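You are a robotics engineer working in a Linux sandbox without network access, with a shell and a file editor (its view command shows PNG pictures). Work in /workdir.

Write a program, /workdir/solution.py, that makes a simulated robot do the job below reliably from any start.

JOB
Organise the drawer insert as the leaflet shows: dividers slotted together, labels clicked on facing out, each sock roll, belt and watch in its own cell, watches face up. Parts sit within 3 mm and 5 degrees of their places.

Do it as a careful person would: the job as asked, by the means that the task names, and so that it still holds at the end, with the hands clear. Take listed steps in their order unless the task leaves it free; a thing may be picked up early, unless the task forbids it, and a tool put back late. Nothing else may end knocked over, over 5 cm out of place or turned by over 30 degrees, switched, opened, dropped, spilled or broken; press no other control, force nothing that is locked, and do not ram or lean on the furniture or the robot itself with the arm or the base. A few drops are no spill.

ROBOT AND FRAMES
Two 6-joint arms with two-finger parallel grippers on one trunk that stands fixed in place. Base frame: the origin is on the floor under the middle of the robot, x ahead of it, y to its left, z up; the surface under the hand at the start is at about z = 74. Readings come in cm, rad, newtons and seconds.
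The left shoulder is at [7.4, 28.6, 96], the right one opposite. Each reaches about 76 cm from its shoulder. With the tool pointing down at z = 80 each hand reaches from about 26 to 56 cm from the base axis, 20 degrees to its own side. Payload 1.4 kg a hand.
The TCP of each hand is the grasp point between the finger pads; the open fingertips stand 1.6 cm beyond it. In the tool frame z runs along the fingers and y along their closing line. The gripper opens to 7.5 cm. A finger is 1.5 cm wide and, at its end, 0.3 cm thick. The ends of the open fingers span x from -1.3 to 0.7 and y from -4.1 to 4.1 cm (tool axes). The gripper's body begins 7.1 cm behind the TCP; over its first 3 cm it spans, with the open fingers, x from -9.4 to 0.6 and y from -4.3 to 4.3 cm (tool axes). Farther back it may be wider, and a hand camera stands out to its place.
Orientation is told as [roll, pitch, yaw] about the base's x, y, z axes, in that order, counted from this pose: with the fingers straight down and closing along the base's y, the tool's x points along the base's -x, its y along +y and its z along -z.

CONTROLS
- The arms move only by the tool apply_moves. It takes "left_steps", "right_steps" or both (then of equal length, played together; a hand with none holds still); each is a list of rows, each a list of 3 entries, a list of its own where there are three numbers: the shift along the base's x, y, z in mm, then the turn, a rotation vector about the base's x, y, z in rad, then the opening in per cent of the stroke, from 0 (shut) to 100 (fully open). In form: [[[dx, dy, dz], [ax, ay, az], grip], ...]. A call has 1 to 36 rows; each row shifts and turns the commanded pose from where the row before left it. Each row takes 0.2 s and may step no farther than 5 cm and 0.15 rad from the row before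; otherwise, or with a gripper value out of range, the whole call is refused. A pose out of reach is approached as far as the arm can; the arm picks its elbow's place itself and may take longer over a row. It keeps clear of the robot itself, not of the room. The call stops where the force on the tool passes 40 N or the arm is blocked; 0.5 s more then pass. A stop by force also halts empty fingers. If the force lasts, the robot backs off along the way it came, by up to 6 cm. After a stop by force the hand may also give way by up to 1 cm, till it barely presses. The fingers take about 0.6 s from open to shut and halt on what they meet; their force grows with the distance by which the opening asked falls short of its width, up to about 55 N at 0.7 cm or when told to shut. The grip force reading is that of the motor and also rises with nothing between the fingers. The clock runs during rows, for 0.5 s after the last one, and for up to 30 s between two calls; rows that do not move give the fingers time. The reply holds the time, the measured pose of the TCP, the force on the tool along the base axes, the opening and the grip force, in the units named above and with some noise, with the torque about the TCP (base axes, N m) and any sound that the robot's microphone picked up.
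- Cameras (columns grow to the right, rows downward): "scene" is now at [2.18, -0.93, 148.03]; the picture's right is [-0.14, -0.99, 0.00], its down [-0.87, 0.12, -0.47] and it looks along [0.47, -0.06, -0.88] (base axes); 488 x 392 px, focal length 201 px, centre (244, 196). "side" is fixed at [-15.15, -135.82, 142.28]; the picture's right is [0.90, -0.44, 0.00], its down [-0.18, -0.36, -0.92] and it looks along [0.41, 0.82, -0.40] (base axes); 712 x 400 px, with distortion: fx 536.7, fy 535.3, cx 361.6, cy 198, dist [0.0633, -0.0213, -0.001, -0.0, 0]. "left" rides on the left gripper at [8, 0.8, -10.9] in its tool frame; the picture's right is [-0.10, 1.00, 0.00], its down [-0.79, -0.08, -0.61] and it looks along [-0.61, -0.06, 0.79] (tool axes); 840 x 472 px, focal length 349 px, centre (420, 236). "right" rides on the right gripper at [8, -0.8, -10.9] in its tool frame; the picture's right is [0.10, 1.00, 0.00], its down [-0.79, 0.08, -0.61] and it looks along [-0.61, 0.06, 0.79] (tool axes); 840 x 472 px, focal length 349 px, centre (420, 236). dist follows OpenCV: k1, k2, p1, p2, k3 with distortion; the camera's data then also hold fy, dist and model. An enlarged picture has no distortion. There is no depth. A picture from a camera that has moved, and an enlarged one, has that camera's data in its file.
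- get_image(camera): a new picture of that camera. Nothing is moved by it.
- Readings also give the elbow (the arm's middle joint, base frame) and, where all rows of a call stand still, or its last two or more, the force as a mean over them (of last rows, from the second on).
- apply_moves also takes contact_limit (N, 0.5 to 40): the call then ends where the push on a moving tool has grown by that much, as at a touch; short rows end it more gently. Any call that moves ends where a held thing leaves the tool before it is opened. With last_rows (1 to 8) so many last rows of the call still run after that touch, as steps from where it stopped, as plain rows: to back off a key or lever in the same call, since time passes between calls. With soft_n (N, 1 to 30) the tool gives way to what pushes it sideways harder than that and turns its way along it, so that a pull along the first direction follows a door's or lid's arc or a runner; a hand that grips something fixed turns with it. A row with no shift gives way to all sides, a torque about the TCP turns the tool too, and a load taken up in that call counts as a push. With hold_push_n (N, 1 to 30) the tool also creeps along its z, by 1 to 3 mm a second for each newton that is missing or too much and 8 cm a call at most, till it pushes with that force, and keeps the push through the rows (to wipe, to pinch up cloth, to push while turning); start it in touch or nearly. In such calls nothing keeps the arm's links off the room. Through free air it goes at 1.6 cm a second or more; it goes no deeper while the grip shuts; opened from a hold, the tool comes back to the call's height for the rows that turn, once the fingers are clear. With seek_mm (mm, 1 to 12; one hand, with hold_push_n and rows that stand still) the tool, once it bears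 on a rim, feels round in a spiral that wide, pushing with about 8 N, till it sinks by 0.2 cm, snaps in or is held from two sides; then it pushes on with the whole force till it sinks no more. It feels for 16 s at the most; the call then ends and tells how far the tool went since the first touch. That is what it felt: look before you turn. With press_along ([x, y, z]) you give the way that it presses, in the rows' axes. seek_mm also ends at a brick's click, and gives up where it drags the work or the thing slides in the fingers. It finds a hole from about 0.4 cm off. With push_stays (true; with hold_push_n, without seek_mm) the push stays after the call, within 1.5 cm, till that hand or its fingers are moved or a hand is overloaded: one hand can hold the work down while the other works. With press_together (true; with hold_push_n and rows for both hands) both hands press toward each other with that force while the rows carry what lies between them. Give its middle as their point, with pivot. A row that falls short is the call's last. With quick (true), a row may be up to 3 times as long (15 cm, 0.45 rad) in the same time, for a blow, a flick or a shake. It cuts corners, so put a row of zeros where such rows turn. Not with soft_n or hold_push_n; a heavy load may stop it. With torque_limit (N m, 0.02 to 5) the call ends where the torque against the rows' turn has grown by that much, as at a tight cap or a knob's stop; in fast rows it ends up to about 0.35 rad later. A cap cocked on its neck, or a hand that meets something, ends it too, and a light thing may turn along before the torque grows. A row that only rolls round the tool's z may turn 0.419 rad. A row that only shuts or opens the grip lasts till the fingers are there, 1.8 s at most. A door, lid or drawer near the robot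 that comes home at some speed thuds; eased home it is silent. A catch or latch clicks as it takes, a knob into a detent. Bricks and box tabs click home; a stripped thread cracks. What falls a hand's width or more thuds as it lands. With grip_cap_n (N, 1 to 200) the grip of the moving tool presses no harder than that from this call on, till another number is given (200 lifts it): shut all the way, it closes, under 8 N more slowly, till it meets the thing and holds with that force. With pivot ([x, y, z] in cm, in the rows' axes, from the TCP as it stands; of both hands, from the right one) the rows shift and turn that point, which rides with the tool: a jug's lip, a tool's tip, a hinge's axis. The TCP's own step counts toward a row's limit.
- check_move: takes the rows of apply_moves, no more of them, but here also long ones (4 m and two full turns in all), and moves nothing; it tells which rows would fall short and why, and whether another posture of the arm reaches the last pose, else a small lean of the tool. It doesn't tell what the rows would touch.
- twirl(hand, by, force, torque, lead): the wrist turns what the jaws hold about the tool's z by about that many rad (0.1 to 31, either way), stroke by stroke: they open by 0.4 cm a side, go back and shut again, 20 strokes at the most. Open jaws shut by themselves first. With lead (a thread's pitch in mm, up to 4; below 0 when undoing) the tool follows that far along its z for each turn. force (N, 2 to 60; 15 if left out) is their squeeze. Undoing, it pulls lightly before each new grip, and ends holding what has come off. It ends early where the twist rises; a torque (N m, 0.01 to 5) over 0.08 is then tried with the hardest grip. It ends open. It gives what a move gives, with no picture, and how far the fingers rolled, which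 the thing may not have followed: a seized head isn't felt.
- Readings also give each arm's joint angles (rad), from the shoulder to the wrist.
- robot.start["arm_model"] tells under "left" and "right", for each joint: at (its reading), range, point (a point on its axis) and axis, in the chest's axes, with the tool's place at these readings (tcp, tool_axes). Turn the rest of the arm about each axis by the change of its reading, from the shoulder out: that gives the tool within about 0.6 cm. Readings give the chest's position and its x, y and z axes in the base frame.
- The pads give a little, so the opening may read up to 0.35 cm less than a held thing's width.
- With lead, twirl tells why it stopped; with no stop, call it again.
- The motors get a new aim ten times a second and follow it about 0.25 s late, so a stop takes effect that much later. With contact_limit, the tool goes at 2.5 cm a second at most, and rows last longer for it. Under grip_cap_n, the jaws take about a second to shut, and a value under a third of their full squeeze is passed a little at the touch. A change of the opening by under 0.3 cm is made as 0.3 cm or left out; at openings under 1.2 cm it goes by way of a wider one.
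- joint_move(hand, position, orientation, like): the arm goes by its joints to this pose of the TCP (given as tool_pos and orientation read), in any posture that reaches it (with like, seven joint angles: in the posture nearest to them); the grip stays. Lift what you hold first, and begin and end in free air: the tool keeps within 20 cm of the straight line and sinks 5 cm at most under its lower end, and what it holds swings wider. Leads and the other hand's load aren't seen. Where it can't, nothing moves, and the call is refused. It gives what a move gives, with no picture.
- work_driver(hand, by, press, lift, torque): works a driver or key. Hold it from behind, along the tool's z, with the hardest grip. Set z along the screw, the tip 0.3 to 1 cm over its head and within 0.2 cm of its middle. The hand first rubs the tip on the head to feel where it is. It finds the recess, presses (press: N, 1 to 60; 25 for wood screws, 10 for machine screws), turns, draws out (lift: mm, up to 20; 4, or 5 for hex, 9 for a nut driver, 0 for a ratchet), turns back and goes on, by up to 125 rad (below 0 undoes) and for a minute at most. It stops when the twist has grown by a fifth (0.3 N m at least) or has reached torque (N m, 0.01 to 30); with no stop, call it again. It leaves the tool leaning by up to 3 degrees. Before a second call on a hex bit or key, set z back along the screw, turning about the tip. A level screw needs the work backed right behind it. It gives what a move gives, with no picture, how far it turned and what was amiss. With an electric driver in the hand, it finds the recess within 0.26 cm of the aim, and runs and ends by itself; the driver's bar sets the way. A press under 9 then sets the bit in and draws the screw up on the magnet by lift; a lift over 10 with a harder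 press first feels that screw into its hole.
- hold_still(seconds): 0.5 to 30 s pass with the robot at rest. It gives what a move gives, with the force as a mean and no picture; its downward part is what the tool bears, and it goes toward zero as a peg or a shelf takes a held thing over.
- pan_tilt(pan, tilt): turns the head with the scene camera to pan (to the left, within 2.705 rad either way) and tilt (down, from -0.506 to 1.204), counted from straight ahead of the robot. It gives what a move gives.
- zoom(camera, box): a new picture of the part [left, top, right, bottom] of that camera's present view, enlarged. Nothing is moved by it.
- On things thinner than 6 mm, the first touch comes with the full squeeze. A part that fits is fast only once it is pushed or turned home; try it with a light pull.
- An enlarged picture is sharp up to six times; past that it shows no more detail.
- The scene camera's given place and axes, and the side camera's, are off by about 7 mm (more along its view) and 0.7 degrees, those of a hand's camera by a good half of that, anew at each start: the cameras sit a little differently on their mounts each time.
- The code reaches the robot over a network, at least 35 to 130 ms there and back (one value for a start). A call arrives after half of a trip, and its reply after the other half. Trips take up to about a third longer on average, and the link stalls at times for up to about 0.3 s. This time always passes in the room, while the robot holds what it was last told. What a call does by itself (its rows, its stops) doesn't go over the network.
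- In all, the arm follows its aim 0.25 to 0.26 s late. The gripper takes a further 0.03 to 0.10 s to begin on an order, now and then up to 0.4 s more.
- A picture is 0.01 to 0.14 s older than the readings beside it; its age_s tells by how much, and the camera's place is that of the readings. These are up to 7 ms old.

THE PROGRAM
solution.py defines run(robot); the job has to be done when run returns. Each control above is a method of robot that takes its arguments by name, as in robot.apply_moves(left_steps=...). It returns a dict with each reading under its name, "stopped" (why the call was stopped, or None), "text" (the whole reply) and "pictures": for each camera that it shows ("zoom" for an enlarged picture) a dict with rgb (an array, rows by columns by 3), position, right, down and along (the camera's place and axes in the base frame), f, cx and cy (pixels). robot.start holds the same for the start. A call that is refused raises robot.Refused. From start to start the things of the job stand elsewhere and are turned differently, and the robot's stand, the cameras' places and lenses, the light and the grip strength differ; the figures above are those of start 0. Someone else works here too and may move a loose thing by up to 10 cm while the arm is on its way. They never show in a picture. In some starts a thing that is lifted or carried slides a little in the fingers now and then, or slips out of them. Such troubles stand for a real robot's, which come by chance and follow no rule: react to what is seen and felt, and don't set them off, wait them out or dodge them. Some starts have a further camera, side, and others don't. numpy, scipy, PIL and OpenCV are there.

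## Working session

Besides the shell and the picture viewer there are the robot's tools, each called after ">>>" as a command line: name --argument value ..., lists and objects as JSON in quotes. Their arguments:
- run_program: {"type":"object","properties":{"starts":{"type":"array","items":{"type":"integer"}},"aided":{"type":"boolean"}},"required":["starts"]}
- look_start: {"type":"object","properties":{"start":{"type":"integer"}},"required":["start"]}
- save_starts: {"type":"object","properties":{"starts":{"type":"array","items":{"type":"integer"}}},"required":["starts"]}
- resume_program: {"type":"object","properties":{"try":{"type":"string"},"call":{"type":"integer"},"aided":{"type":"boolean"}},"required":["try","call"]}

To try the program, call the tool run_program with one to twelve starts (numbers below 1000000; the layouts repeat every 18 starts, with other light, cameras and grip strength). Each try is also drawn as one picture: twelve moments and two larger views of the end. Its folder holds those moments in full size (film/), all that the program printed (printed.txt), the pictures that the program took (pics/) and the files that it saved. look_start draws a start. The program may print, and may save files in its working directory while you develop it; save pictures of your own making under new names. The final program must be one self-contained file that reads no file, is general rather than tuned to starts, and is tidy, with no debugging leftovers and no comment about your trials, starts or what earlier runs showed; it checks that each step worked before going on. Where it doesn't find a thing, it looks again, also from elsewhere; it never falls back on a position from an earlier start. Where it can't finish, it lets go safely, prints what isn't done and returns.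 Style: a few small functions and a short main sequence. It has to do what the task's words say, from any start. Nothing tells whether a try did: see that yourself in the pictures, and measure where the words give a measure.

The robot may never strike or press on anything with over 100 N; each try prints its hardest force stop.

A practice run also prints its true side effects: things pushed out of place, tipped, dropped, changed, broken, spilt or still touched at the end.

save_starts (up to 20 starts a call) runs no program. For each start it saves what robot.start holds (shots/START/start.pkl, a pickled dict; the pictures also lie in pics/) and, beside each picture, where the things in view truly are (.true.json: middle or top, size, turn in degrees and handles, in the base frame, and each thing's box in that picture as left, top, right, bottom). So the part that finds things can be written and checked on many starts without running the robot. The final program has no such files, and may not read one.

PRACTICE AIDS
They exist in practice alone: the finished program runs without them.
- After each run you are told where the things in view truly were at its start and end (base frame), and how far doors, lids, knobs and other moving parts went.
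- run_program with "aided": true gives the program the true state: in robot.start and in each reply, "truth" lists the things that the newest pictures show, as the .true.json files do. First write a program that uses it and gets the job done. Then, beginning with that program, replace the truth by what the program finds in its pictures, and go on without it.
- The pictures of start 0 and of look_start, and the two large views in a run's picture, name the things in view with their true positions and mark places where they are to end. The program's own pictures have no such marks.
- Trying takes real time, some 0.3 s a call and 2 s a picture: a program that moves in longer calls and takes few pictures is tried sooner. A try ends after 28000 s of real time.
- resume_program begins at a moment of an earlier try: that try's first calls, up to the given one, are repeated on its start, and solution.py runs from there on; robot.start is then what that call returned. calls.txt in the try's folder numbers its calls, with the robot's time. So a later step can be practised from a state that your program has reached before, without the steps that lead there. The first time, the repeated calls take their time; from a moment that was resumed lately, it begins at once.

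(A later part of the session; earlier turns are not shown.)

```bash
cd /workdir && cat src/j_items* src/z_main*
```

```text
# ---------------------------------------------------------------- socks, belts and watches

class Item(Part):
    squeeze, loose, hover, headroom, watched = 20, (0.2, 0.3), 6.7, 9.0, False
    retouches = 2
    ROUND, ACROSS, ENDS = np.arange(0, 360, 15), (90, 270), (0, 180)
    # for each kind: the yaws of a hold, its width, and its heights with their costs
    HOLDS = {'sock': [(ACROSS, 4.9, {2.7: 0, 3.3: 0.4}), (ENDS, 5.6, {2.9: 0.1, 3.6: 0.4, 4.1: 0.8})],
             'belt': [(ROUND, 5.7, {2.1: 0, 2.6: 0.4})],
             'watch': [(ACROSS, 4.45, {2.2: 0, 2.8: 0.4}), (ENDS, 5.25, {2.3: 0.2, 2.9: 0.6}),
                       (ROUND, 3.6, {4.6: LAST_RESORT})]}
    SIDES = [ry(a * DEG) for a in (0, 180, 90, -90)] + [rx(a * DEG) for a in (90, -90)]

    def __init__(self, name, shape, place):
        super().__init__(name, shape, place)
        self.kind, self.centre = name.split()[1], Thing(shape).middle()
        self.vain = []                  # where it has been looked for in vain
        self.alike = self.SIDES[:{'sock': 4, 'belt': 2, 'watch': 1}[self.kind]]

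    def tilt(self):
        return np.arccos(self.T[2, 2].clip(-1, 1)) / DEG

    def slack(self, T):
        return 0.6 if T[2, 2] > 0.99 and abs(T[2, 3] - FLOOR_Z) < 0.3 else 1.2

    def vantage(self, arm, hand):
        pose = raised(hand, 3.5) @ shift(z=-4)
        return pose if arm.room(pose) > 0.06 else raised(hand, 6)

    def turns(self):
        """The yaws in which it looks the same."""
        return np.array(self.ROUND if self.kind == 'belt' else self.ENDS) * DEG

    def grasps(self):
        """From above when it stands; from all round when it has tipped over."""
        if self.tilt() < 22:
            return [grasp_at((0, 0, height), hand_pose(0, yaw * DEG, lean * DEG)[:3, :3], 0.7, width, cost)
                    for yaws, width, heights in self.HOLDS[self.kind]
                    for height, cost in heights.items() for yaw in yaws
                    for lean in (-25, -12, 0, 10, 20, 28, 35, 41, 46)]
        square = [(rz(a * DEG) @ ry(b * DEG), 0) for a in (0, 90, 180, 270) for b in range(0, 360, 10)]
        skew = [(self.T[:3, :3].T @ hand_pose(0, yaw * DEG, lean * DEG)[:3, :3], 1.2)
                for yaw in self.ROUND for lean in (0, 20, 30, 40)]
        widths = [np.ptp(self.shape.corners @ R[:, 1]) + 0.15 for R, _ in square + skew]
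        return [grasp_at(self.centre, R, depth, width, cost * width / 5 + 0.3 * (0.5 - depth))
                for (R, cost), width in zip(square + skew, widths) if width < 6.4 for depth in (0.5, -0.3, -0.9)]

    def spots(self, bench, place, turns, drops):
        """The ways to set it upright at a place, unless another item lies there."""
        if any(norm(item.middle() - place[:3, 3]) < 5.5 for item in bench.items if item.known and item is not self):
            return []
        return [Spot(shift(z=drop) @ place @ frame(rz(yaw)), place @ frame(rz(yaw)), set_down, drop)
                for yaw in turns for drop in drops]

    def free_places(self, bench):
        """Some places on the mat with room around them."""
        spots = np.insert(mesh(np.arange(-10, 13, 2), np.arange(-38, -21, 2)), 2, 2, axis=1)
        room = np.min([t.distance(spots, 5) for t in bench.things(self, bench.rack)], 0)
        spots = spots[room >= min(4.2, room.max()), :2]
        return [shift(*min(spots, key=lambda p: norm(p - best))) for best in ((-10, -24), (-4, -24), (2, -32))]

    def refuges(self, bench, tilts=()):
        """The ways to lay it on the mat as it is, or with these tilts; the more upright the better."""
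        spots = []
        for place, R, yaw in itertools.product(self.free_places(bench)[1:] + [shift(2, 28)],
                                               [self.T[:3, :3], *tilts], np.arange(8) * 45 * DEG):
            T = place @ frame(rz(yaw) @ R) @ shift(*-self.centre)
            T = shift(z=0.25 - apply(T, self.shape.corners)[:, 2].min()) @ T
            if R[2, 2] > self.T[2, 2] or norm(apply(T, self.centre) - self.middle()) > 5:
                spots.append(Spot(T, T, set_down, 4 * (1 - R[2, 2]) + (place[1, 3] > 0)))
        return spots

    def goals(self, bench):
        """Its cell; but when it has tipped over, it is first set upright on the mat."""
        if self.tilt() < 22:
            return self.spots(bench, self.place, self.turns(), (0.15, 0.6, 1.1) if self.retouches >= 0 else ())
        tilts = [turn(a * DEG) for turn in (rx, ry) for a in (28, -28, 90, -90, 118, -118)]
        return self.refuges(bench, [R for R in tilts if R[2, 2] > self.T[2, 2] + 0.3] + [np.eye(3)])

    def stops(self, bench):
        """It can wait in an empty cell near the middle, or on a free part of the mat."""
        cells = [bench.insert.T @ shift(x, y, FLOOR_Z) for x in (-8, 0) for y in (-3.75, 3.75)]
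        places = [T for T in cells + self.free_places(bench) if norm(gap(T, self.place)) > 1 and self.tilt() < 22]
        return [spot for T in places for spot in self.spots(bench, T, np.arange(4) * 90 * DEG, (0.15,))]

    def refit(self, bench, views, reaches):
        """Its best fit to views, from where it is thought to be."""
        best = max((polish(views, self.shape, self.T, bench.scenery(self), reach) for reach in reaches),
                   key=lambda f: f.merit)
        log('   item', self.name, np.array(best[:2]), 'at', best.T[:3, 3], gap(self.T, best.T)[:3], (gap(self.T, best.T)[3:] / DEG).round())
        spin = gap(self.T, best.T)[3:] @ best.T[:3, 2] * (self.kind == 'belt')
        return best._replace(T=best.T @ frame(rz(-spin)))

    def still_there(self, bench, views):
        best = self.refit(bench, views, (0, 0.3))
        return best.share > 0.3 and norm(gap(self.T, best.T)[:3]) < 0.5

    def adopt(self, T):
        """Takes on the most upright pose that looks like this one; a nearly flat one is made flat."""
        middle, R = apply(T, self.centre), max((T[:3, :3] @ R for R in self.alike), key=lambda R: R[2, 2])
        level = min((TABLE_Z, 0, FLOOR_Z), key=lambda z: abs(middle[2] - self.centre[2] - z))
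        if self.kind == 'belt':
            R = R @ rz(np.arctan2(-R[2, 0], R[2, 1]))
        self.T = frame(R, middle) @ shift(*-self.centre)
        if self.tilt() < 7 and abs(self.T[2, 3] - level) < 0.3:
            self.T = frame(rz(np.arctan2(R[1, 0], R[0, 0])), (*middle[:2], level))

    def examine(self, bench):
        """Looks at it from several sides for how it lies; tells whether it is there."""
        self.known = False
        sides = [self.SIDES[k] for k in ((0, 1, 2, 4) if self.kind == 'watch' else (0, 4))]
        for _ in range(3):
            point, prev = self.middle(), Thing(self.shape, self.T, self.name)
            views = bench.inspect(point, 3, 10)
            if not views:
                return False
            best = self.refit(bench, views, (0, 0.4))
            if best.share < 0.62:
                best = max(best, fit_item(views, self.shape, sides, point, bench.scenery()), key=lambda f: f.merit)
            for v in views: keep(None, 'examine ' + self.name, v, [Thing(self.shape, best.T, self.name), prev] + [t for t in bench.parts if t.known])
            log('  examined', bench.robot.n, self.name, np.array(best[:2]), apply(best.T, self.centre), 'up %.2f' % best.T[2, 2])
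            if best.merit > 0.25:
                self.adopt(best.T)
            if norm((self.middle() - point)[:2]) < 2.5:
                break
        self.known = best.merit > 0.42 and best.share > 0.3
        return self.known

    def locate(self, bench):
        if self.T is None or not self.examine(bench):
            survey_items(bench)
            if not (self.known or self.T is not None and self.examine(bench)):
                self.vain += [] if self.T is None else [self.middle()[:2]]
                raise Trouble('it was not found')
        off, turned = self.misfit()
        self.done = off < 0.28 and turned < 4.5
        self.retouches = self.retouches - 1 if off < 1.4 and self.tilt() < 10 else max(self.retouches, 0)
        log('  judged', self.name, round(off, 2), round(turned, 1), self.done)

    def confirm(self, bench, arm):
        view = bench.balance(bench.look(arm), self)
        best = self.refit(bench, [view], (0, 0.7, 0.7)); keep(None, 'confirm', view, [Thing(self.shape, best.T, self.name)])
        if best.share < 0.3 or norm(gap(self.T, best.T)[:3]) > 0.8 or norm(gap(self.T, best.T)[3:]) > 15 * DEG:
            raise Trouble('it is not where it was')
        self.T = best.T

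    def misfit(self):
        """How far (cm, degrees) it is from its place."""
        x = min((gap(self.T, self.place @ frame(rz(yaw))) for yaw in self.turns()), key=lambda x: abs(x[5]))
        return norm(x[:3]), self.tilt() if self.kind == 'belt' else norm(x[3:]) / DEG

    def review(self, bench, arm):
        self.known = False


def survey_items(bench):
    """Checks the waiting items from the head, and looks for lost ones from there and from the hands."""
    views = [bench.balance(view, *bench.items) for view in bench.from_above((2, -35, 2), (0, 0, 2))]
    bench.follow_insert()
    for item in bench.items:
        item.known = item.done or item.known and item.still_there(bench, views)
    lost = [item for item in bench.items if not item.known]
    points = [(-8, -26), (-8, -44), (5, -44), (15, -44), (15, -24), (5, -26)]
    xy = mesh(np.arange(-17, 23, 1.25), np.arange(-55, 55, 1.25))
    wanted = (xy[:, 1] < -18) | (xy[:, 0] > 15) & (xy[:, 1] < -10)
    if not bench.unseen:
        points += [(6, -9), (-7, -9), (-7, 8), (6, 8), (2, 26)]
        wanted = (xy[:, 1] < 38) & np.all([norm(xy - t.middle()[:2]) > 2 for t in bench.items if t.known], 0)
    views = [bench.balance(view) for view in views]
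    views += [view for point in points for view in bench.inspect((*point, 3), 1, 14)]
    for v in views: keep(None, 'items', v, [t for t in bench.parts if t.known])
    for place in [place for item in lost for place in item.vain]:
        wanted &= norm(xy - place) > 3
    found = find_items(views, [item.name for item in lost], xy[wanted])
    lost = [item for item in lost if item.name in found]
    for item in lost:
        log('  found', item.name, round(found[item.name][1], 1), found[item.name][0][:2, 3])
        item.T, item.known = found[item.name][0], bool(bench.unseen)
    bench.unseen = []
    for item, best in [(item, item.refit(bench, views, (0, 0.3))) for item in lost if item.known]:
        flat = len(set(ground(apply(item.T, 0.7 * item.shape.corners)))) == 1
        item.T, item.known = best.T, flat and best.share > 0.35


def make_items():
    return [Item(name, shape, shift(*cell, FLOOR_Z)) for name, (shape, cell) in ITEMS.items()]
# ---------------------------------------------------------------- the job

def prepare(bench):
    for arm in bench.arms:
        bench.park(arm)
    bench.find_kit()
    bench.calibrate(bench.right)
    bench.park(bench.right)
    bench.calibrate(bench.left)


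def do_step(bench, parts, attempts=2):
    """One step of the leaflet; a part that gives trouble is tried again after the others."""
    for attempt in range(attempts):
        for part in parts:
            if not part.done:
                part.known = part.known and not attempt
                bring(bench, part)
                checkpoint(bench, part.name.replace(' ', '_'))
    return all(part.done for part in parts)


def check_items(bench):
    """Looks over the filled insert from the head, and sees to items that have been disturbed."""
    views = [bench.balance(view, *bench.items) for view in bench.from_above(bench.insert.middle())]
    bench.follow_insert()
    for item in bench.items:
        if item.known and not item.still_there(bench, views):
            item.known = item.done = False
    do_step(bench, bench.items, 1)


def organise(bench):
    prepare(bench)
    if not (do_step(bench, bench.dividers[:2]) and do_step(bench, bench.dividers[2:])):
        raise Trouble('without all dividers there are no cells to fill')
    bench.insert.shape = SHADED_INSERT
    for parts in bench.labels, bench.items[:6], bench.items[6:]:
        do_step(bench, parts)
    check_items(bench)


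def run(robot):
    bench = Bench(robot, make_dividers(), make_labels(), make_items())
    try:
        organise(bench)
    except (Trouble, robot.Refused) as trouble:
        print(f'Stopping: {trouble}')
    for arm in bench.arms:
        with contextlib.suppress(Trouble, robot.Refused):
            bench.park(arm)
    missing = [part.name for part in bench.parts if not part.done]
    print('Not done: ' + ', '.join(missing) if missing else 'The drawer insert is organised.')
```

```bash
cd /workdir && cat src/b_models* src/i_labels* src/h_div*; cat dev/trace.py dev/x11.py dev/x6.py dev/build.sh dev/sub.py
```

```text
# ---------------------------------------------------------------- the things of the job

TABLE_Z, FLOOR_Z, RIM_Z = -0.8, 0.8, 6.0
WHITE, FELT, MAT, WOOD = (242, 248, 254), (165, 165, 163), (64, 73, 89), (138, 111, 79)
BEECH, WALNUT, SHADE, BLACK = (200, 168, 122), (115, 72, 50), (90, 90, 90), (0, 0, 0)
CUSHION, DUSK = (195, 186, 174), (26, 26, 26)
RACK_Y, LONG_X, SHORT_Y = (20.5, 24.3, 28.1, 31.9, 35.7), (4, -4), (-7.5, 0, 7.5)


def finger(side):
    """One finger, with its inner face at y = 0: a thin blade and the wedge behind it."""
    tip = box((-0.72, 0.46), (0, 0.29 * side), (1.52,))
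    waist = box((-2.93, 0.54), (0.02 * side, 0.74 * side), (-1.22,))
    root = box((-5.9, 0.54), (0.06 * side, 2.46 * side), (-5.3,))
    return Shape([(np.vstack([tip, waist]), BLACK), (np.vstack([waist, root]), BLACK)], 0.25)


FINGERS = finger(-1), finger(1)
WRIST_PARTS = Shape([(box((-8, -0.8), (-3.6, 3.6), (-21, -8.8)), BLACK),
                     (box((-0.8, 9.8), (-2.1, 2.1), (-12.8, -9.8)), BLACK)], 0.8)
GUARD = Shape([(box((-17, 15), (-13, 13), (-30, 9)), BLACK)], 3)      # room left around an idle hand
BACKDROP = Shape([(box((-9, 3), (-9, 9), (1.6, 1.61)), WHITE)], 50)


@functools.lru_cache(None)
def palm(half):
    return Shape([(np.vstack([box((-6.2, 1.1), (-half, half), (-5.0,)),
                              box((-9.4, 1.1), (-half, half), (-6.4, -8.8))]), BLACK)], 0.8)


def hand_parts(T, width):
    """Both fingers and the palm, which the fingers' carriers widen as they open."""
    return [Thing(FINGERS[0], T @ shift(y=-width / 2)), Thing(FINGERS[1], T @ shift(y=width / 2)),
            Thing(palm(max(4.4, round(width) / 2 + 2.6)), T)]


def insert_solids(floor=FELT):
    solids = [(box((-12.5, 12.5), (-15.5, 15.5), (0, FLOOR_Z)), floor)]
    for s in (-1, 1):
        solids += [(box((12 * s, 13 * s), (-16, 16), (0, RIM_Z)), WHITE),
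                   (box((-13, 13), (15 * s, 16 * s), (0, RIM_Z)), WHITE)]
        for half, deep, top, colour in ((0.65, 0.6, 4.4, WHITE), (0.24, 0.61, 4.0, SHADE)):
            solids += [(box((12 * s, (12 - deep) * s), (y - half, y + half), (1, top)), colour)
                       for y in SHORT_Y]
            solids += [(box((x - half, x + half), (15 * s, (15 - deep) * s), (1, top)), colour)
                       for x in LONG_X]
    return solids


def rack_solids():
    """The mat with the blocks that hold the dividers and the stands for the labels."""
    solids = [(box((-17.5, 24), (-56, 56), (TABLE_Z - 0.01, TABLE_Z)), WOOD),
              (box((-15.05, 19), (-44.05, 44.05), (TABLE_Z, -0.01)), BEECH),
              (box((-14.72, 18.67), (-43.72, 43.72), (-0.1, 0)), MAT)]
    solids += [(box((x - 0.45, x + 0.45), (38.9, 43.5), (0, 2.4)), BEECH) for x in (-8, 2, 12)]
    for y, s, t in itertools.product(RACK_Y, (-1, 1), (-1, 1)):
        x = 2 + s * (11 if y < 26 else 8.5)
        solids.append((box((x - 0.78, x + 0.78), (y + 0.3 * t, y + 0.87 * t), (0, 1.4)), BEECH))
    return solids


INSERT, RACK = Shape(insert_solids()), Shape(rack_solids())
SHADED_INSERT = Shape(insert_solids(DUSK))                # as it looks around the things in its cells


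def divider_shape(half, notches, up, colour):
    """A divider along x: a bar, and the teeth between the notches on its upper or lower side."""
    cuts = np.r_[-half, np.ravel([(x - 0.25, x + 0.25) for x in notches]), half].reshape(-1, 2)
    return Shape([(box((-half, half), (-0.2, 0.2), (0, -2 * up)), colour)]
                 + [(box(xs, (-0.2, 0.2), (0, 2 * up)), colour) for xs in cuts])


LONG = divider_shape(14.95, SHORT_Y, 1, WALNUT)
SHORT = divider_shape(11.95, sorted(LONG_X), -1, BEECH)
BEYOND = Thing(Shape([(box((24, 60), (-70, 70), (TABLE_Z, 9)), BLACK),
                      (box((28, 60), (-70, 0), (TABLE_Z, 35)), BLACK)], 3))
UNSEEN = Thing(Shape([(box((-17, 22), (-52, -17), (0, 4.8)), BLACK)], 3))   # where the items lie about
PLATFORM = Shape([(box((-30, 15.3), (-47, 47), (78, 85.4)), (42, 43, 46))], 1.5)


def label_shape(colour):
    """A label as it sits on the front wall: the web on top, the long leg with the text outside."""
    legs = [[(0.84 * s, 0), (0.54 * s, 0), (0.54 * s, 0.45 - h), (0.74 * s, -h), (0.84 * s, -h)]
            for s, h in ((-1, 2.0), (1, 1.1))]
    solids = [box((-0.84, 0.84), (-2.2, 2.2), (0, 0.5))] + [prism(leg, (-2.2, 2.2), 1) for leg in legs]
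    text = box((-0.85, -0.7), (-1.93, 1.93), (-0.25, -1.65))
    return Shape([(solid, colour) for solid in solids], 0.2, [(text, WHITE)])


def rounded(a, b, power, count=16):
    """The outline of an oval with these half axes, the squarer the higher the power."""
    t = (np.arange(count) + 0.5) * 2 * np.pi / count
    r = (abs(np.cos(t)) ** power + abs(np.sin(t)) ** power) ** (-1 / power)
    return np.c_[a * r * np.cos(t), b * r * np.sin(t)]


def disc(radius, zs):
    return prism(rounded(radius, radius, 2), zs, 2)


def pillow(section, height, ends):
    """A body along y, made of a section scaled by k at y and at -y for each (k, y) in ends."""
    return np.vstack([prism(section * k + (0, height), (-y, y), 1) for k, y in ends])


def sock_shape(colour):
    """A sock roll on the ground, with its axis along y."""
    return Shape([(pillow(rounded(2.42, 2.35, 3), 2.4, ((1, 2.42), (0.92, 2.71))), colour)], 0.5)


def belt_shape(top, side):
    return Shape([(disc(2.7, (0, 2.95)), side), (disc(2.7, (2.95, 3)), top),
                  (disc(0.58, (-0.01, 3.01)), np.multiply(side, 0.3))], 0.5)


def watch_shape(colour):
    """A watch on its cushion, with the strap along x."""
    return Shape([(pillow(rounded(2.16, 1.81, 4, 12), 1.99, ((1, 2.1), (0.76, 2.62))), CUSHION),
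                  (pillow(rounded(2.23, 2.02, 4, 12), 2.02, ((1, 0.45),)), colour),
                  (disc(1.78, (3.85, 4.43)), colour), (disc(1.45, (4.3, 4.45)), WHITE)], 0.5)


LABELS = {'pink label': (label_shape((225, 138, 170)), 7.5),
          'green label': (label_shape((86, 150, 106)), -3.75),
          'yellow label': (label_shape((228, 200, 80)), -11.25)}
ITEMS = {'white sock': (sock_shape((250, 254, 260)), (8, 11.25)),
         'grey sock': (sock_shape((168, 173, 180)), (0, 11.25)),
         'black sock': (sock_shape((29, 30, 32)), (-8, 11.25)),
         'pink sock': (sock_shape((275, 57, 175)), (8, 3.75)),
         'teal sock': (sock_shape((75, 172, 159)), (0, 3.75)),
         'red sock': (sock_shape((126, 32, 43)), (-8, 3.75)),
         'black belt': (belt_shape((46, 46, 45), (24, 23, 22)), (8, -3.75)),
         'brown belt': (belt_shape((138, 92, 70), (85, 50, 34)), (0, -3.75)),
         'cream belt': (belt_shape((265, 258, 232), (170, 160, 142)), (-8, -3.75)),
         'gold watch': (watch_shape((175, 140, 62)), (8, -11.25)),
         'blue watch': (watch_shape((70, 112, 190)), (0, -11.25)),
         'red watch': (watch_shape((175, 68, 66)), (-8, -11.25))}
# ---------------------------------------------------------------- labels

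def straddle(arm, place):
    """Lowers a label's long leg beside the wall, leans it on the wall and slides the label down."""
    tips = apply(arm.hold, box((-0.7,), (-2.2, 2.2), (-2,)))
    for x, z in ((-0.35, 2.3), (-0.35, 0.7)):
        arm.settle(place @ shift(x, 0, z) @ inv(arm.hold), 0.13, tips)
    for x, z in ((0.2, 0.7), (0.1, 0)):
        arm.slide(place @ shift(x, 0, z) @ inv(arm.hold), 0.3, False)
    log('  straddle', gap(place, arm.held.T)[:3], gap(place, arm.held.T)[3:] / DEG)
    if arm.held.T[2, 3] > place[2, 3] + 0.3:
        arm.slide(place @ shift(0.1, 0, -0.15) @ inv(arm.hold), 0.3, False)
    if arm.held.T[2, 3] > place[2, 3] + 0.3:
        raise Trouble('it does not go over the wall')


def hang_label(bench, arm, place):
    straddle(arm, place)
    arm.let_go()


def click_label(bench, arm, place):
    """Presses a label onto the wall, harder and harder, till it is heard to snap home."""
    label, arm.heard = arm.held, ''
    straddle(arm, shift(z=0.7) @ place)
    for force in (5, 11, 17, 23, 29):
        arm.bear(place @ inv(arm.hold), (0, 0, -force), place[:3, 3])
        log('  press', force, gap(place, arm.held.T)[:3], gap(place, arm.held.T)[3:] / DEG, arm.reply[arm.side + '_wrist_force'], arm.heard)
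        label.done = 'snap' in arm.heard or 'click' in arm.heard
        if label.done:
            break
    arm.relax()
    if not label.done:
        raise Trouble('it does not click on')
    arm.let_go()


class Label(Part):
    def grasps(self):
        """From all round it: by its ends, by its legs, and from its web to its short leg."""
        grasps = []
        for angle, flip in itertools.product(np.arange(48) * 7.5 * DEG, (0, np.pi)):
            R = ry(angle) @ rz(flip)
            grasps.append(grasp_at((0, 0, 0.2 if R[2, 2] < 0.2 else -0.4), R, 0.4, 4.4))
            for y in (0, -1.1, 1.1):
                if abs(R[2, 2]) > 0.7:
                    grasps.append(grasp_at((0, y, -0.3), rz(90 * DEG) @ R, 0.4, 1.68, 0.3 * abs(y)))
                if R[2, 2] < -0.7:
                    grasps.append(grasp_at((0.4, y, -0.3), ry(90 * DEG) @ rz(90 * DEG) @ R, 0.6, 1.6,
                                           0.7 + 0.3 * abs(y)))
        return grasps

    def goals(self, bench):
        return [Spot(self.place, self.place, click_label)]

    def stops(self, bench):
        """It can hang on the insert's left wall, or be laid or tipped over on the empty rack."""
        stops = [Spot(shift(z=0.7) @ T, T, hang_label)
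                 for T in (bench.insert.T @ frame(rz(90 * DEG), (x, 15.5, RIM_Z)) for x in (-8.3, 0, 8.3))]
        others = bench.things(self, *bench.kit)
        middle = max([(2, 28, 1), (2, 23, 1), (2, 33, 1)],
                     key=lambda p: min(t.distance([p], 5)[0] for t in others))
        for yaw, (turn, tilt) in itertools.product(np.arange(8) * 45, ((90, 0), (90, 25), (180, 0), (180, 30))):
            poses = [frame(rz(yaw * DEG) @ ry(-angle * DEG), middle) for angle in (turn + tilt, turn)]
            put, rest = [shift(z=-apply(T, self.shape.corners)[:, 2].min()) @ T for T in poses]
            stops.append(Spot(shift(z=0.05) @ put, rest, set_down))
        return stops

    def leads(self, bench):
        """Places where it may be: where it was, then where its colour shows in ever more views."""
        if self.T is not None:
            yield self.middle()
        surveys = [lambda: bench.from_above((2, 36, 1), (0, 0, 3))]
        places = [(-11, 38, 1), (2, 40, 1), (15, 39, 1), (0, 26, 1), (-6, 0, 3), (8, 0, 3), (-15, 12, 1), (-15, -12, 1)]
        if self.T is not None:
            places.sort(key=lambda p: norm(p - self.middle()))
        tried = []
        for survey in surveys + [functools.partial(bench.inspect, p, 1, 14) for p in places]:
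            blobs = [blob for view in survey() for blob in label_blobs(view, self.name)]
            log('  leads', self.name, [(round(b[0]), b[1][:2].round()) for b in blobs])
            for _, point, _ in sorted(blobs, key=lambda blob: -blob[0])[:2]:
                if -19 < point[0] < 25 and -16 < point[1] < 56 and all(norm(point - p) > 2 for p in tried):
                    tried.append(point)
                    yield point

    def locate(self, bench):
        for point in self.leads(bench):
            for count in (3, 6):
                views = bench.inspect(point, count)
                T, share, lead = fit_label(views, self.name, point, bench.scenery(self), self.T)
                if T is None or share > 0.5 and lead > 0.08:
                    break
            for v in views: keep(None, self.name, v, [Thing(self.shape, T, self.name)] if share else [])
            log('  located', self.name, round(share, 2), round(lead, 2), share and (T[:3, 3], T[:3, 0], T[:3, 2]))
            if share > 0.45:
                self.T = T
                return
        raise Trouble('it was not found')

    def confirm(self, bench, arm):
        trial, view = Thing(self.shape, self.T, self.name), bench.look(arm)
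        share = fit([view], [trial], bench.scenery(self), spread(0.08, 1.5))[0]
        log('  confirm', round(share, 2), gap(self.T, trial.T)[:3], gap(self.T, trial.T)[3:] / DEG); keep(None, 'confirm', view, [trial])
        if share < 0.36:
            raise Trouble('it is not where it was')
        self.T = trial.T

    def review(self, bench, arm):
        self.known = self.done


def make_labels():
    return [Label(name, shape, shift(-12.5, y, RIM_Z)) for name, (shape, y) in LABELS.items()]
# ---------------------------------------------------------------- dividers

def slot_divider(bench, arm, place):
    """Dips one end under the rim, finds the wall with it, levels out and slides down the slots."""
    half = arm.held.shape.high[0, 0]

    def ends():
        return apply(arm.hold, [(-half, 0, -2), (half, 0, -2)])

    def pose(along, height, tilt=0.0, aside=0.0):
        corner = shift(half + along, aside, height - FLOOR_Z - 2) @ frame(ry(tilt))
        return place @ corner @ shift(-half, 0, 2) @ inv(arm.hold)

    def work_to(goal):
        """Goes by short steps, since it wedges unless it is kept level; tells how far short it ends."""
        least, stalls = np.inf, 0
        while True:
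            left = abs(apply(arm.T, ends())[:, 2].mean() - goal)
            least, stalls = (left, 0) if left < least - 0.15 else (least, stalls + 1)
            if stalls % 2:
                check_hold(bench, arm)
            heights = apply(arm.T, ends())[:, 2]
            lag = max(heights - goal, key=abs)
            if stalls: log('   stall', stalls, apply(inv(place) @ arm.T, ends()).ravel() + [half, 0, 2.8, -half, 0, 2.8])
            if abs(lag) < 0.35 or stalls == 7:
                return abs(lag)
            step = 1.0 if np.ptp(heights) < 0.3 else 0.3
            T = pose(0, goal + lag - np.clip(lag, -step, step), 0, (0, 0, 0.2, -0.2, 0.4, -0.4, 0)[stalls])
            arm.slide(T, 0.4, False)
            if lag < 0 or heights.max() < 4.1 or stalls > 4:
                for _ in range((stalls + 3) // 4):
                    arm.urge(T)

    tilt = 0.75 / half
    arm.settle(pose(-0.7, 7, tilt), 0.25, ends())
    arm.settle(pose(-0.7, 5.3, tilt), 0.2, ends())
    arm.slide(pose(0.4, 5.4, tilt), 0.4, False)
    arm.slide(pose(0.4, 5.4), 0.4, False)
    arm.settle(pose(0, 5.3), 0.13, ends())
    if work_to(FLOOR_Z) > 0.8:
        log('  jam')
        work_to(RIM_Z)
        raise Trouble('it does not go down its slots')
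    arm.bear(pose(0, FLOOR_Z), (0, 0, -8), arm.T[:3, 3])
    arm.relax()
    log('  slotted', apply(inv(place) @ arm.T, ends()).ravel() + [half, 0, 2.8, -half, 0, 2.8])
    arm.let_go()


class Divider(Part):
    loose, hover, headroom = (0.12, 0.55), 7.0, 10.0

    def slack(self, T):
        return 2.0

    def grasps(self):
        return [grasp_at((x, 0, z), hand_pose(0, 0, lean * DEG)[:3, :3], 0.5, 0.4,
                         0.1 * abs(x) + 0.01 * abs(lean - 11) + 0.3 * z)
                for lean in (0, 10, 17, 24, 30, 36) for z in (-0.3, 0.7)
                for x in ((-1.8, 1.8, -5.5, -9.3) if self.shape is LONG else (0, -1.5, -6.5))]

    def goals(self, bench):
        return [Spot(self.place, self.place, slot_divider)]

    def measure(self, bench, views, slide):
        axes = self.T[:3, :3]
        return measure(self, views, bench.scenery(self), spread([0.1, 0.05, 0.1], [0.1, 0.4, 0.15], axes),
                       spread([slide, 0.02, 0.6], [0.1, 2, 0.1], axes), self.T[:3, 3])

    def locate(self, bench):
        views = bench.from_above(self.middle())
        bench.follow_insert()
        views += bench.inspect(self.middle(), 2, 14)
        if self.measure(bench, views, 3) < 0.45:
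            raise Trouble('it was not found')
        self.done = self.seated()

    def confirm(self, bench, arm):
        if self.measure(bench, [bench.look(arm)] + bench.watch(self.middle(), self.breadth), 1) < 0.4:
            raise Trouble('it is not where it was')

    def seated(self):
        misses = apply(self.T, self.shape.corners) - apply(self.place, self.shape.corners)
        return max(abs(misses[:, :2]).max(), misses[:, 2].max(), -misses[:, 2].min() / 2) < 0.3

    def review(self, bench, arm):
        share = self.measure(bench, [bench.look(arm)] + bench.watch(self.middle(), self.breadth), 0.02)
        self.done = share > 0.4 and self.seated()
        if not self.done:
            raise Trouble('it is not seated')
        self.T = self.place


def make_dividers():
    places = [frame(rz(-90 * DEG), (x, 0, FLOOR_Z + 2)) for x in LONG_X]
    places += [shift(0, y, FLOOR_Z + 2) for y in SHORT_Y]
    names = 'back long', 'front long', 'right short', 'middle short', 'left short'
    return [Divider(name + ' divider', LONG if 'long' in name else SHORT, place, shift(2, y, 2))
            for name, place, y in zip(names, places, RACK_Y)]


# ---- dev only
import pickle, time, traceback, io
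np.set_printoptions(precision=2, suppress=True, linewidth=170)
LOGF = open('log.txt', 'w')
_print = print
def log(*a): _print(*a, file=LOGF, flush=True)
def print(*a):
    log('PRINT', SPY[0].n, *a)
    if a[0].startswith(('Not done', 'The drawer', 'Stopping')): _print(*a)
LIMIT = 4200
class TimeUp(BaseException): pass
def describe(T):
    R = T[:3, :3]; return '[yaw %.0f lean %.0f]' % (np.arctan2(-R[0, 1], R[1, 1]) / DEG, np.sign(-R[2, 0]) * np.arccos(min(1, -R[2, 2])) / DEG)
SPY = []
class Spy:
    def __init__(s, robot): s._r, s.start, s.Refused, s.n, s.calls = robot, robot.start, robot.Refused, 0, []; SPY.append(s)
    def __getattr__(s, name):
        f = getattr(s._r, name)
        def g(**kw):
            r = f(**kw); s.n += 1
            extra = [str(v)[:200] for k, v in r.items() if ('reach' in k or k in ('stopped', 'heard')) and v]
            if extra: log('#', s.n, name, extra)
            s.calls.append((s.n, name, kw, {k: v for k, v in r.items() if k != 'pictures'}))
            if r.get('time', 0) > LIMIT: raise TimeUp
            return r
        return g
VIEWS = []
def keep(b, tag, view, things=None):
    if not hasattr(view, 'jpg'): view.jpg = cv2.imencode('.jpg', view.image.clip(0, 255).astype(np.uint8), [1, 85])[1]
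    VIEWS.append((SPY[0].n, tag, view.T.copy(), view.f, view.centre, view.jpg, [(t.name, t.T.copy()) for t in (things or [])],
                  [(t.T.copy(), [c for c, _ in t.shape.solids]) for t in view.cover]))
_look = Bench.look
def look(s, arm, *a, **k):
    T = arm.T; t = time.process_time(); v = _look(s, arm, *a, **k)
    log('look', s.robot.n, arm.side, 'share %.2f' % v.share, 'at', arm.T[:3, 3], 'moved', gap(T, arm.T)[:3], gap(T, arm.T)[3:] / DEG, 't %.1f' % (time.process_time() - t))
    keep(s, 'look', v, s.things(*s.kit, UNSEEN)); return v
Bench.look = look
class _P(pickle.Pickler):
    def persistent_id(s, o):
        if isinstance(o, Spy): return ('R',)
        if isinstance(o, type) and globals().get(o.__name__) is o: return ('G', o.__name__)
        if isinstance(o, (Shape, Thing)):
            for k, v in globals().items():
                if v is o and k.isupper(): return ('G', k)
                if isinstance(v, dict) and k.isupper():
                    for kk, vv in v.items():
                        if vv[0] is o: return ('D', k, kk)
        if isinstance(o, np.ndarray) and o.size > 100000: return ('N',)
def checkpoint(b, name):
    for a in b.arms: a.reply = {k: v for k, v in a.reply.items() if k != 'pictures'}
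    f = io.BytesIO(); _P(f).dump(b)
    open('ck_%d_%s.pkl' % (b.robot.n, name), 'wb').write(f.getvalue()); log('checkpoint', name, b.robot.n); dump(b.robot)
def restore(robot, path):
    class U(pickle.Unpickler):
        def persistent_load(s, p): return robot if p[0] == 'R' else None if p[0] == 'N' else globals()[p[1]] if p[0] == 'G' else globals()[p[1]][p[2]][0]
    robot.n = int(path.split('/')[-1].split('_')[1])
    return U(open(path, 'rb')).load()
def dump(spy): pickle.dump(spy.calls, open('calls.pkl', 'wb')); pickle.dump(VIEWS, open('views.pkl', 'wb'))
def traced(body):
    def run(robot):
        spy = Spy(robot)
        try: body(spy)
        except TimeUp: _print('dev time limit'); log('TIME UP')
        except Exception: _print(traceback.format_exc()[-1000:]); log(traceback.format_exc())
        dump(spy)
    return run
def body(robot):
    b = restore(robot, '/workdir/runs/027_start51/ck_269_middle_short_divider.pkl')
    for a in b.arms: a.update(robot.start)
    ims = []
    for x in (-11.7, -4, 4, 11.7):
        ims += [v.image for v in b.watch(np.array([x, 7.6, 4.5]), 9)]
    cv2.imwrite('stall.png', np.vstack([np.hstack([cv2.resize(i, (400, 300)) for i in ims[k::2]]) for k in (0, 1)])[..., ::-1])
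    D = b.dividers[4]; D.T = shift(z=3.55) @ D.place; b.left.span = 0.4; b.left.take(D); D.loose = (0.3, 3)
    check_hold(b, b.left); _print(apply(inv(D.place) @ D.T, [(-12, 0, -2), (12, 0, -2)]) + (0, 0, 2.8))
run = traced(body)
run = traced(run)
#!/bin/bash
# usage: dev/build.sh experiment.py
cd /workdir
( for f in src/[a-z]_*.py; do cat $f; echo; echo; done; [ -n "$1" ] && cat dev/trace.py "$@" ) > solution.py
python -c "import ast;ast.parse(open('solution.py').read())"
def _p(f): return f if '.' in f else '/workdir/src/%s.py'%f
def sub(f,*pairs):
    f=_p(f); s=open(f).read()
    for a,b in zip(pairs[::2],pairs[1::2]):
        assert s.count(a)==1,(f,a,s.count(a)); s=s.replace(a,b)
    open(f,'w').write(s)
def between(f,a,b,new):
    f=_p(f); s=open(f).read(); i=s.index(a); j=s.index(b,i) if b else len(s); open(f,'w').write(s[:i]+new+s[j:])
```

```bash
cd /workdir && cp -r src src_w10 && cat dev/q5.py; cat dev/q4.py | head -50; cat dev/tr.sh dev/lg.sh dev/it2.sh dev/p1.py; ls runs | tail -15
```

```text
import sys; sys.argv.append('x'); exec(open('/workdir/dev/q4.py').read())
rows=[]
for d in D:
    A=sim(d,rr=2,unit=DEG); R,mad,p=resid(d,A); S=d['S']; m=d['m']
    print(p.reshape(5,6))
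    V=np.array([np.vstack([np.zeros((6,6)),np.diff(s['aims'],axis=0)])[::-1][:6] for s in S])/DEG
    for j in range(6):
        k=m[:,j]; X=V[k,:,j]; c=np.linalg.lstsq(X,R[k,j].clip(-1,1),rcond=None)[0]; print(j,c,mad[j].round(2),(1.48*np.median(abs(R[k,j]-X@c))).round(2))
    k=m[:,1:4].all(1); print(np.corrcoef(R[k][:,1:4].clip(-1,1).T))
    dq=np.array([s['q']-s['q0'] for s in S])/DEG
    rows.append(np.hstack([plot(np.arcsinh(dq[m[:,j],j]),R[m[:,j],j],col(dq[m[:,j],j]),1.5,H=220) for j in range(6)]))
    t=np.array([s['t'] for s in S]); t=np.arange(len(S))*1.
    rows.append(np.hstack([plot(t[m[:,j]],R[m[:,j],j],col(dq[m[:,j],j]),1.5,H=220) for j in range(6)]))
cv2.imwrite('dev/t.png',np.vstack(rows))
__name__='x'; exec(open('/workdir/dev/q1.py').read()); exec(open('/workdir/dev/q2.py').read().split('rows=[]')[0].split('\n',1)[1])
def load(run,side):
    S=series(run,side); C={c[0]:c for c in pickle.load(open(f'runs/{run}/calls.pkl','rb'))}
    for s in S: s['rows']=np.array([np.r_[np.array(d)/10,w] for d,w,g in C[s['n']][2][side+'_steps']])
    return dict(S=S,X=np.array([design(s) for s in S]),m=np.array([usable(s) for s in S]),q=np.array([s['q'] for s in S]),T0=chain(S[0]['aims'][0])[0])
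D=[load('031_start94','right'),load('031_start92','right')]
def resid(d,A):
    e=(A-d['q'])/DEG; X,m=d['X'],d['m']&~np.isnan(e); sig=np.r_[[1]*6,[1]*6,[.1]*6,[.3]*6,[.1]*6]; w=np.ones(m.sum())
    for _ in range(8):
        p=np.linalg.solve((X[m].T*w)@X[m]+np.diag(.01/sig**2),X[m].T@(w*e[m])); r=e[m]-X[m]@p; w=1/(1+(r/.15)**2)
    R=e-X@p; return R,np.array([1.48*np.median(abs(R[m[:,j],j])) for j in range(6)]),p
def sim(d,rp=2,rr=9,tp=0,tr=0,sub=1,unit=1):
    T=E=d['T0']; A=[]
    for s in d['S']:
        for x in s['rows']:
            x=np.r_[x[:3].round(rp),(x[3:]/unit).round(rr)*unit]
            for _ in range(sub):
                T=nudge(T,x/sub)
                if norm(T[:3,3]-E[:3,3])>=tp or np.arccos(min(1,(np.sum(T[:3,:3]*E[:3,:3])-1)/2))>=tr: E=T
        A.append(angles_for(E))
    return np.array(A)
def test(**k): print(k,*[resid(d,sim(d,**k))[1] for d in D],flush=True)
if len(sys.argv)<2:
    test(); test(rr=4); test(rr=5); test(rr=1,unit=DEG); test(rr=2,unit=DEG)
    for tp,tr in ((0.05,.005),(.1,.01),(.2,.01),(.2,.02),(.3,.02),(.3,.05)): test(tp=tp,tr=tr); test(tp=tp,tr=tr,sub=2)
#!/bin/bash
for d in /workdir/runs/$1_start*; do echo "== ${d##*start} moves $(grep -c ^MOVE $d/log.txt)"; grep -E "^(PRINT|NO PLAN|TIME|DROP)" $d/log.txt | grep -v "organised\|for practice" | sed -E 's/^PRINT //; s/ +/ /g; s/; the commanded.*//' | cut -c1-${2:-110}; done
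#!/bin/bash
# usage: lg.sh run from-pattern to-pattern  (compact log without looks and tables)
sed -n "/$2/,/$3/p" /workdir/runs/$1*/log.txt | grep -vE "^look|^ \[|ITEM TABLE|^checkpoint|^TROUBLE" | sed -E 's/array\(//g; s/\]\)/]/g; s/ +/ /g; s/\[ /[/g; s/ \]/]/g; s/(-?)0\.( |,|\])/0\2/g; s/np.float64//g' | cut -c1-${4:-200}
#!/bin/bash
grep "$2" /workdir/runs/$1*/log.txt | grep "^MOVE\|^PRINT\|^DROP\|examined\|NO PLAN\|found" | sed "s/$2//; s/; the commanded.*//; s/set_down//; s/  */ /g" | cut -c1-${4:-150} | head -${3:-40}
import glob,re,sys
rows=[]
for f in sorted(glob.glob('runs/%s*/log.txt'%sys.argv[1])):
    t=open(f).read()
    for blk in t.split('\nMOVE ')[1:]:
        h=blk.split('\n')[0]
        m=re.match(r'(\w+ (?:sock|belt|watch)) (\d+) (\w)\w+ ([\d.]+) from \[(.*?)\] (\[.*?\]) to \[(.*?)\] (\[.*?\])',h)
        if not m: continue
        j=re.search(r'judged %s ([\d.]+) ([\d.]+)'%m.group(1),blk); sd=re.search(r'set down (\[.*?\]) (\[.*?\])',blk); rm=re.search(r'room (\S+)',blk); ex=re.search(r'examined \d+ %s \[.*?\] (\[.*?\])'%m.group(1),blk)
        if j and sd and float(j.group(1))<2: rows.append((float(j.group(1)),j.group(2),f[14:17],m.group(1),m.group(2),m.group(3),m.group(4),m.group(7),m.group(8),'sd',sd.group(1),'room',rm.group(1),ex.group(1)))
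import numpy as np
a=np.array([r[0] for r in rows]); print(len(a),np.percentile(a,[25,50,75,90,95]))
for r in sorted(rows)[::-1]:
    if r[0]>0.27: print(re.sub(' +',' ',' '.join(map(str,r))))
030_start81
030_start82
030_start83
031_start84
031_start85
031_start86
031_start87
031_start88
031_start89
031_start90
031_start91
031_start92
031_start93
031_start94
031_start95
```

```bash
cd /workdir && cat dev/q1.py dev/q2.py; timeout 500 python dev/q5.py 2>&1 | head -40
```

```text
exec(open('/workdir/dev/lib.py').read())
def series(run,side):
    """per call: aims of all rows, q before, q after, info"""
    C=pickle.load(open(f'runs/{run}/calls.pkl','rb')); out=[]; Tc=None; q=None
    for n,name,kw,r in C:
        if side+'_tool_pos' not in r: continue
        Tr=inv(FEET[side])@read_pose(r,side); qn=angles_for(Tr)
        if name=='joint_move' and kw['hand']==side:
            Tc=inv(FEET[side])@frame(Rotation.from_euler('xyz',kw['orientation']).as_matrix()@DOWN,kw['position'])
        elif side+'_steps' in kw:
            if Tc is None:
                # start pose unknown: take it from the first picture
                p=json.load(open(f'runs/{run}/pics/000_{side}.json')); st=pickle.load(open('shots/0/start.pkl','rb'))
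                Tc=inv(FEET[side])@camera_pose(p)@inv(inv(read_pose(st,side))@camera_pose(st['pictures'][side])); q=angles_for(Tc)
            aims=[angles_for(Tc)]
            for d,w,g in kw[side+'_steps']:
                Tc=nudge(Tc,np.r_[np.array(d)/10,w]); aims.append(angles_for(Tc))
            if r.get('stopped') or any('out of reach' in k and v for k,v in r.items()): Tc=Tc*np.nan
            elif not np.isnan(aims).any(): out.append(dict(n=n,t=r['time'],aims=np.array(aims),q0=q,q=qn,tau=weight_torques(*chain(qn)),z=r[side+'_tool_pos'][2],g=r[side+'_grasp_force']))
        q=qn
    return out
def plot(x,y,c,yl=2.5,W=250,H=290,xl=None):
    im=np.full((H,W,3),255,np.uint8); a,b=xl or (x.min(),x.max()+1e-6)
    for g in np.arange(-3,3.1,.5): v=int(H/2-g/yl*H/2); cv2.line(im,(0,v),(W,v),(120,)*3 if g==0 else (225,)*3 if g%1 else (190,)*3)
    for u,v,k in zip(x,y,c): cv2.circle(im,(int(5+(u-a)/(b-a)*(W-10)),int(H/2-v/yl*H/2)),2,k,-1)
    cv2.putText(im,'%.1f..%.1f'%(a,b),(5,14),0,.45,(0,0,0)); cv2.rectangle(im,(0,0),(W-1,H-1),(0,0,0)); return im
def col(d): return [(170,)*3 if abs(v)<.08 else (0,0,255) if v>2 else (0,170,255) if v>0 else (255,0,0) if v<-2 else (200,200,0) for v in d]
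if __name__=='__main__':
  rows=[]
  for i,(run,side) in enumerate((('031_start85','right'),('031_start86','left'),('031_start94','right'))):
    S=series(run,side)
    e=np.array([s['aims'][-1]-s['q'] for s in S])/DEG; dq=np.array([s['q']-s['q0'] for s in S])/DEG; tau=np.array([s['tau'] for s in S])
    rows.append(np.hstack([plot(tau[:,j or 1],e[:,j],col(dq[:,j])) for j in range(6)]))
  cv2.imwrite('dev/t.png',np.vstack(rows))
__name__='x'; exec(open('/workdir/dev/q1.py').read())
def design(s):
    T,P,A=chain(s['q']); J=np.c_[np.cross(A,T[:3,3]-P),A].T; B=np.eye(6); B[3:,3:]=T[:3,:3]*DEG
    way=np.sign(s['q']-s['q0'])
    return np.c_[np.linalg.solve(J,B)/DEG,np.diag(way),np.diag(way*abs(s['tau'])),np.eye(6),np.diag(s['tau'])]
def usable(s):
    d=np.diff(s['aims'],axis=0); dq=s['q']-s['q0']
    return (abs(dq)>0.08*DEG)&((d*np.sign(dq)).min(0)>-0.02*DEG)
rows=[]
for run,side in (('031_start85','right'),('031_start86','left'),('031_start94','right')):
    S=series(run,side); X=np.array([design(s) for s in S]); m=np.array([usable(s) for s in S]); e=np.array([s['aims'][-1]-s['q'] for s in S])/DEG; dq=np.array([s['q']-s['q0'] for s in S])/DEG
    sig=np.r_[[1]*6,[1]*6,[.1]*6,[.3]*6,[.1]*6]; w=np.ones(m.sum())
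    for _ in range(8):
        p=np.linalg.solve((X[m].T*w)@X[m]+np.diag(.01/sig**2),X[m].T@(w*e[m])); r=e[m]-X[m]@p; w=1/(1+(r/.15)**2)
    R=e-X@p; print(run,side,len(S)); print(p.reshape(5,6)); print('mad',np.array([1.48*np.median(abs(R[m[:,j],j])) for j in range(6)]))
    t=np.array([s['t'] for s in S])
    rows.append(np.hstack([plot(t[m[:,j]],R[m[:,j],j],col(dq[m[:,j],j]),1.5) for j in range(6)]))
cv2.imwrite('dev/t.png',np.vstack(rows))
[[ 0.01  0.03  0.03  0.1  -0.01 -0.11]
 [ 0.19  0.19  0.68  0.52  0.42  0.32]
 [ 0.    0.05 -0.07  0.06  0.04  0.01]
 [ 0.01  0.06  0.01 -0.04  0.    0.1 ]
 [ 0.   -0.02 -0.02 -0.06 -0.18  0.  ]]
0 [ 0.11 -0.02 -0.18  0.05  0.11 -0.03] 0.1 0.09
1 [-0.19 -0.03 -0.01  0.08  0.16 -0.09] 0.22 0.19
2 [-0.17 -0.01  0.34 -0.22  0.12 -0.04] 0.26 0.23
3 [ 0.17 -0.12  0.18  0.04  0.11 -0.1 ] 0.27 0.23
4 [-0.11 -0.06 -0.09  0.39  0.07 -0.07] 0.21 0.17
5 [ 0.08 -0.03 -0.07 -0.04 -0.06  0.18] 0.15 0.15
[[ 1.   -0.39  0.06]
 [-0.39  1.   -0.52]
 [ 0.06 -0.52  1.  ]]
[[ 0.    0.02 -0.04  0.09  0.09 -0.31]
 [ 0.17  0.37  0.29  0.48  0.39  0.27]
 [ 0.    0.04  0.01 -0.12  0.04  0.  ]
 [-0.01  0.1   0.16  0.05 -0.03 -0.12]
 [ 0.   -0.03 -0.05 -0.25 -0.32  0.  ]]
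0 [ 0.02  0.01 -0.11  0.08  0.03  0.  ] 0.11 0.11
1 [-0.11  0.01  0.08  0.02 -0.04 -0.01] 0.19 0.18
2 [ 0.14 -0.05  0.01 -0.09  0.17 -0.04] 0.27 0.26
3 [ 0.14 -0.05  0.13 -0.06  0.22 -0.12] 0.31 0.32
4 [ 0.26 -0.04 -0.01  0.05 -0.14  0.15] 0.17 0.15
5 [ 0.07 -0.06 -0.03  0.07 -0.02  0.07] 0.2 0.17
[[ 1.   -0.34  0.25]
 [-0.34  1.   -0.75]
 [ 0.25 -0.75  1.  ]]
```

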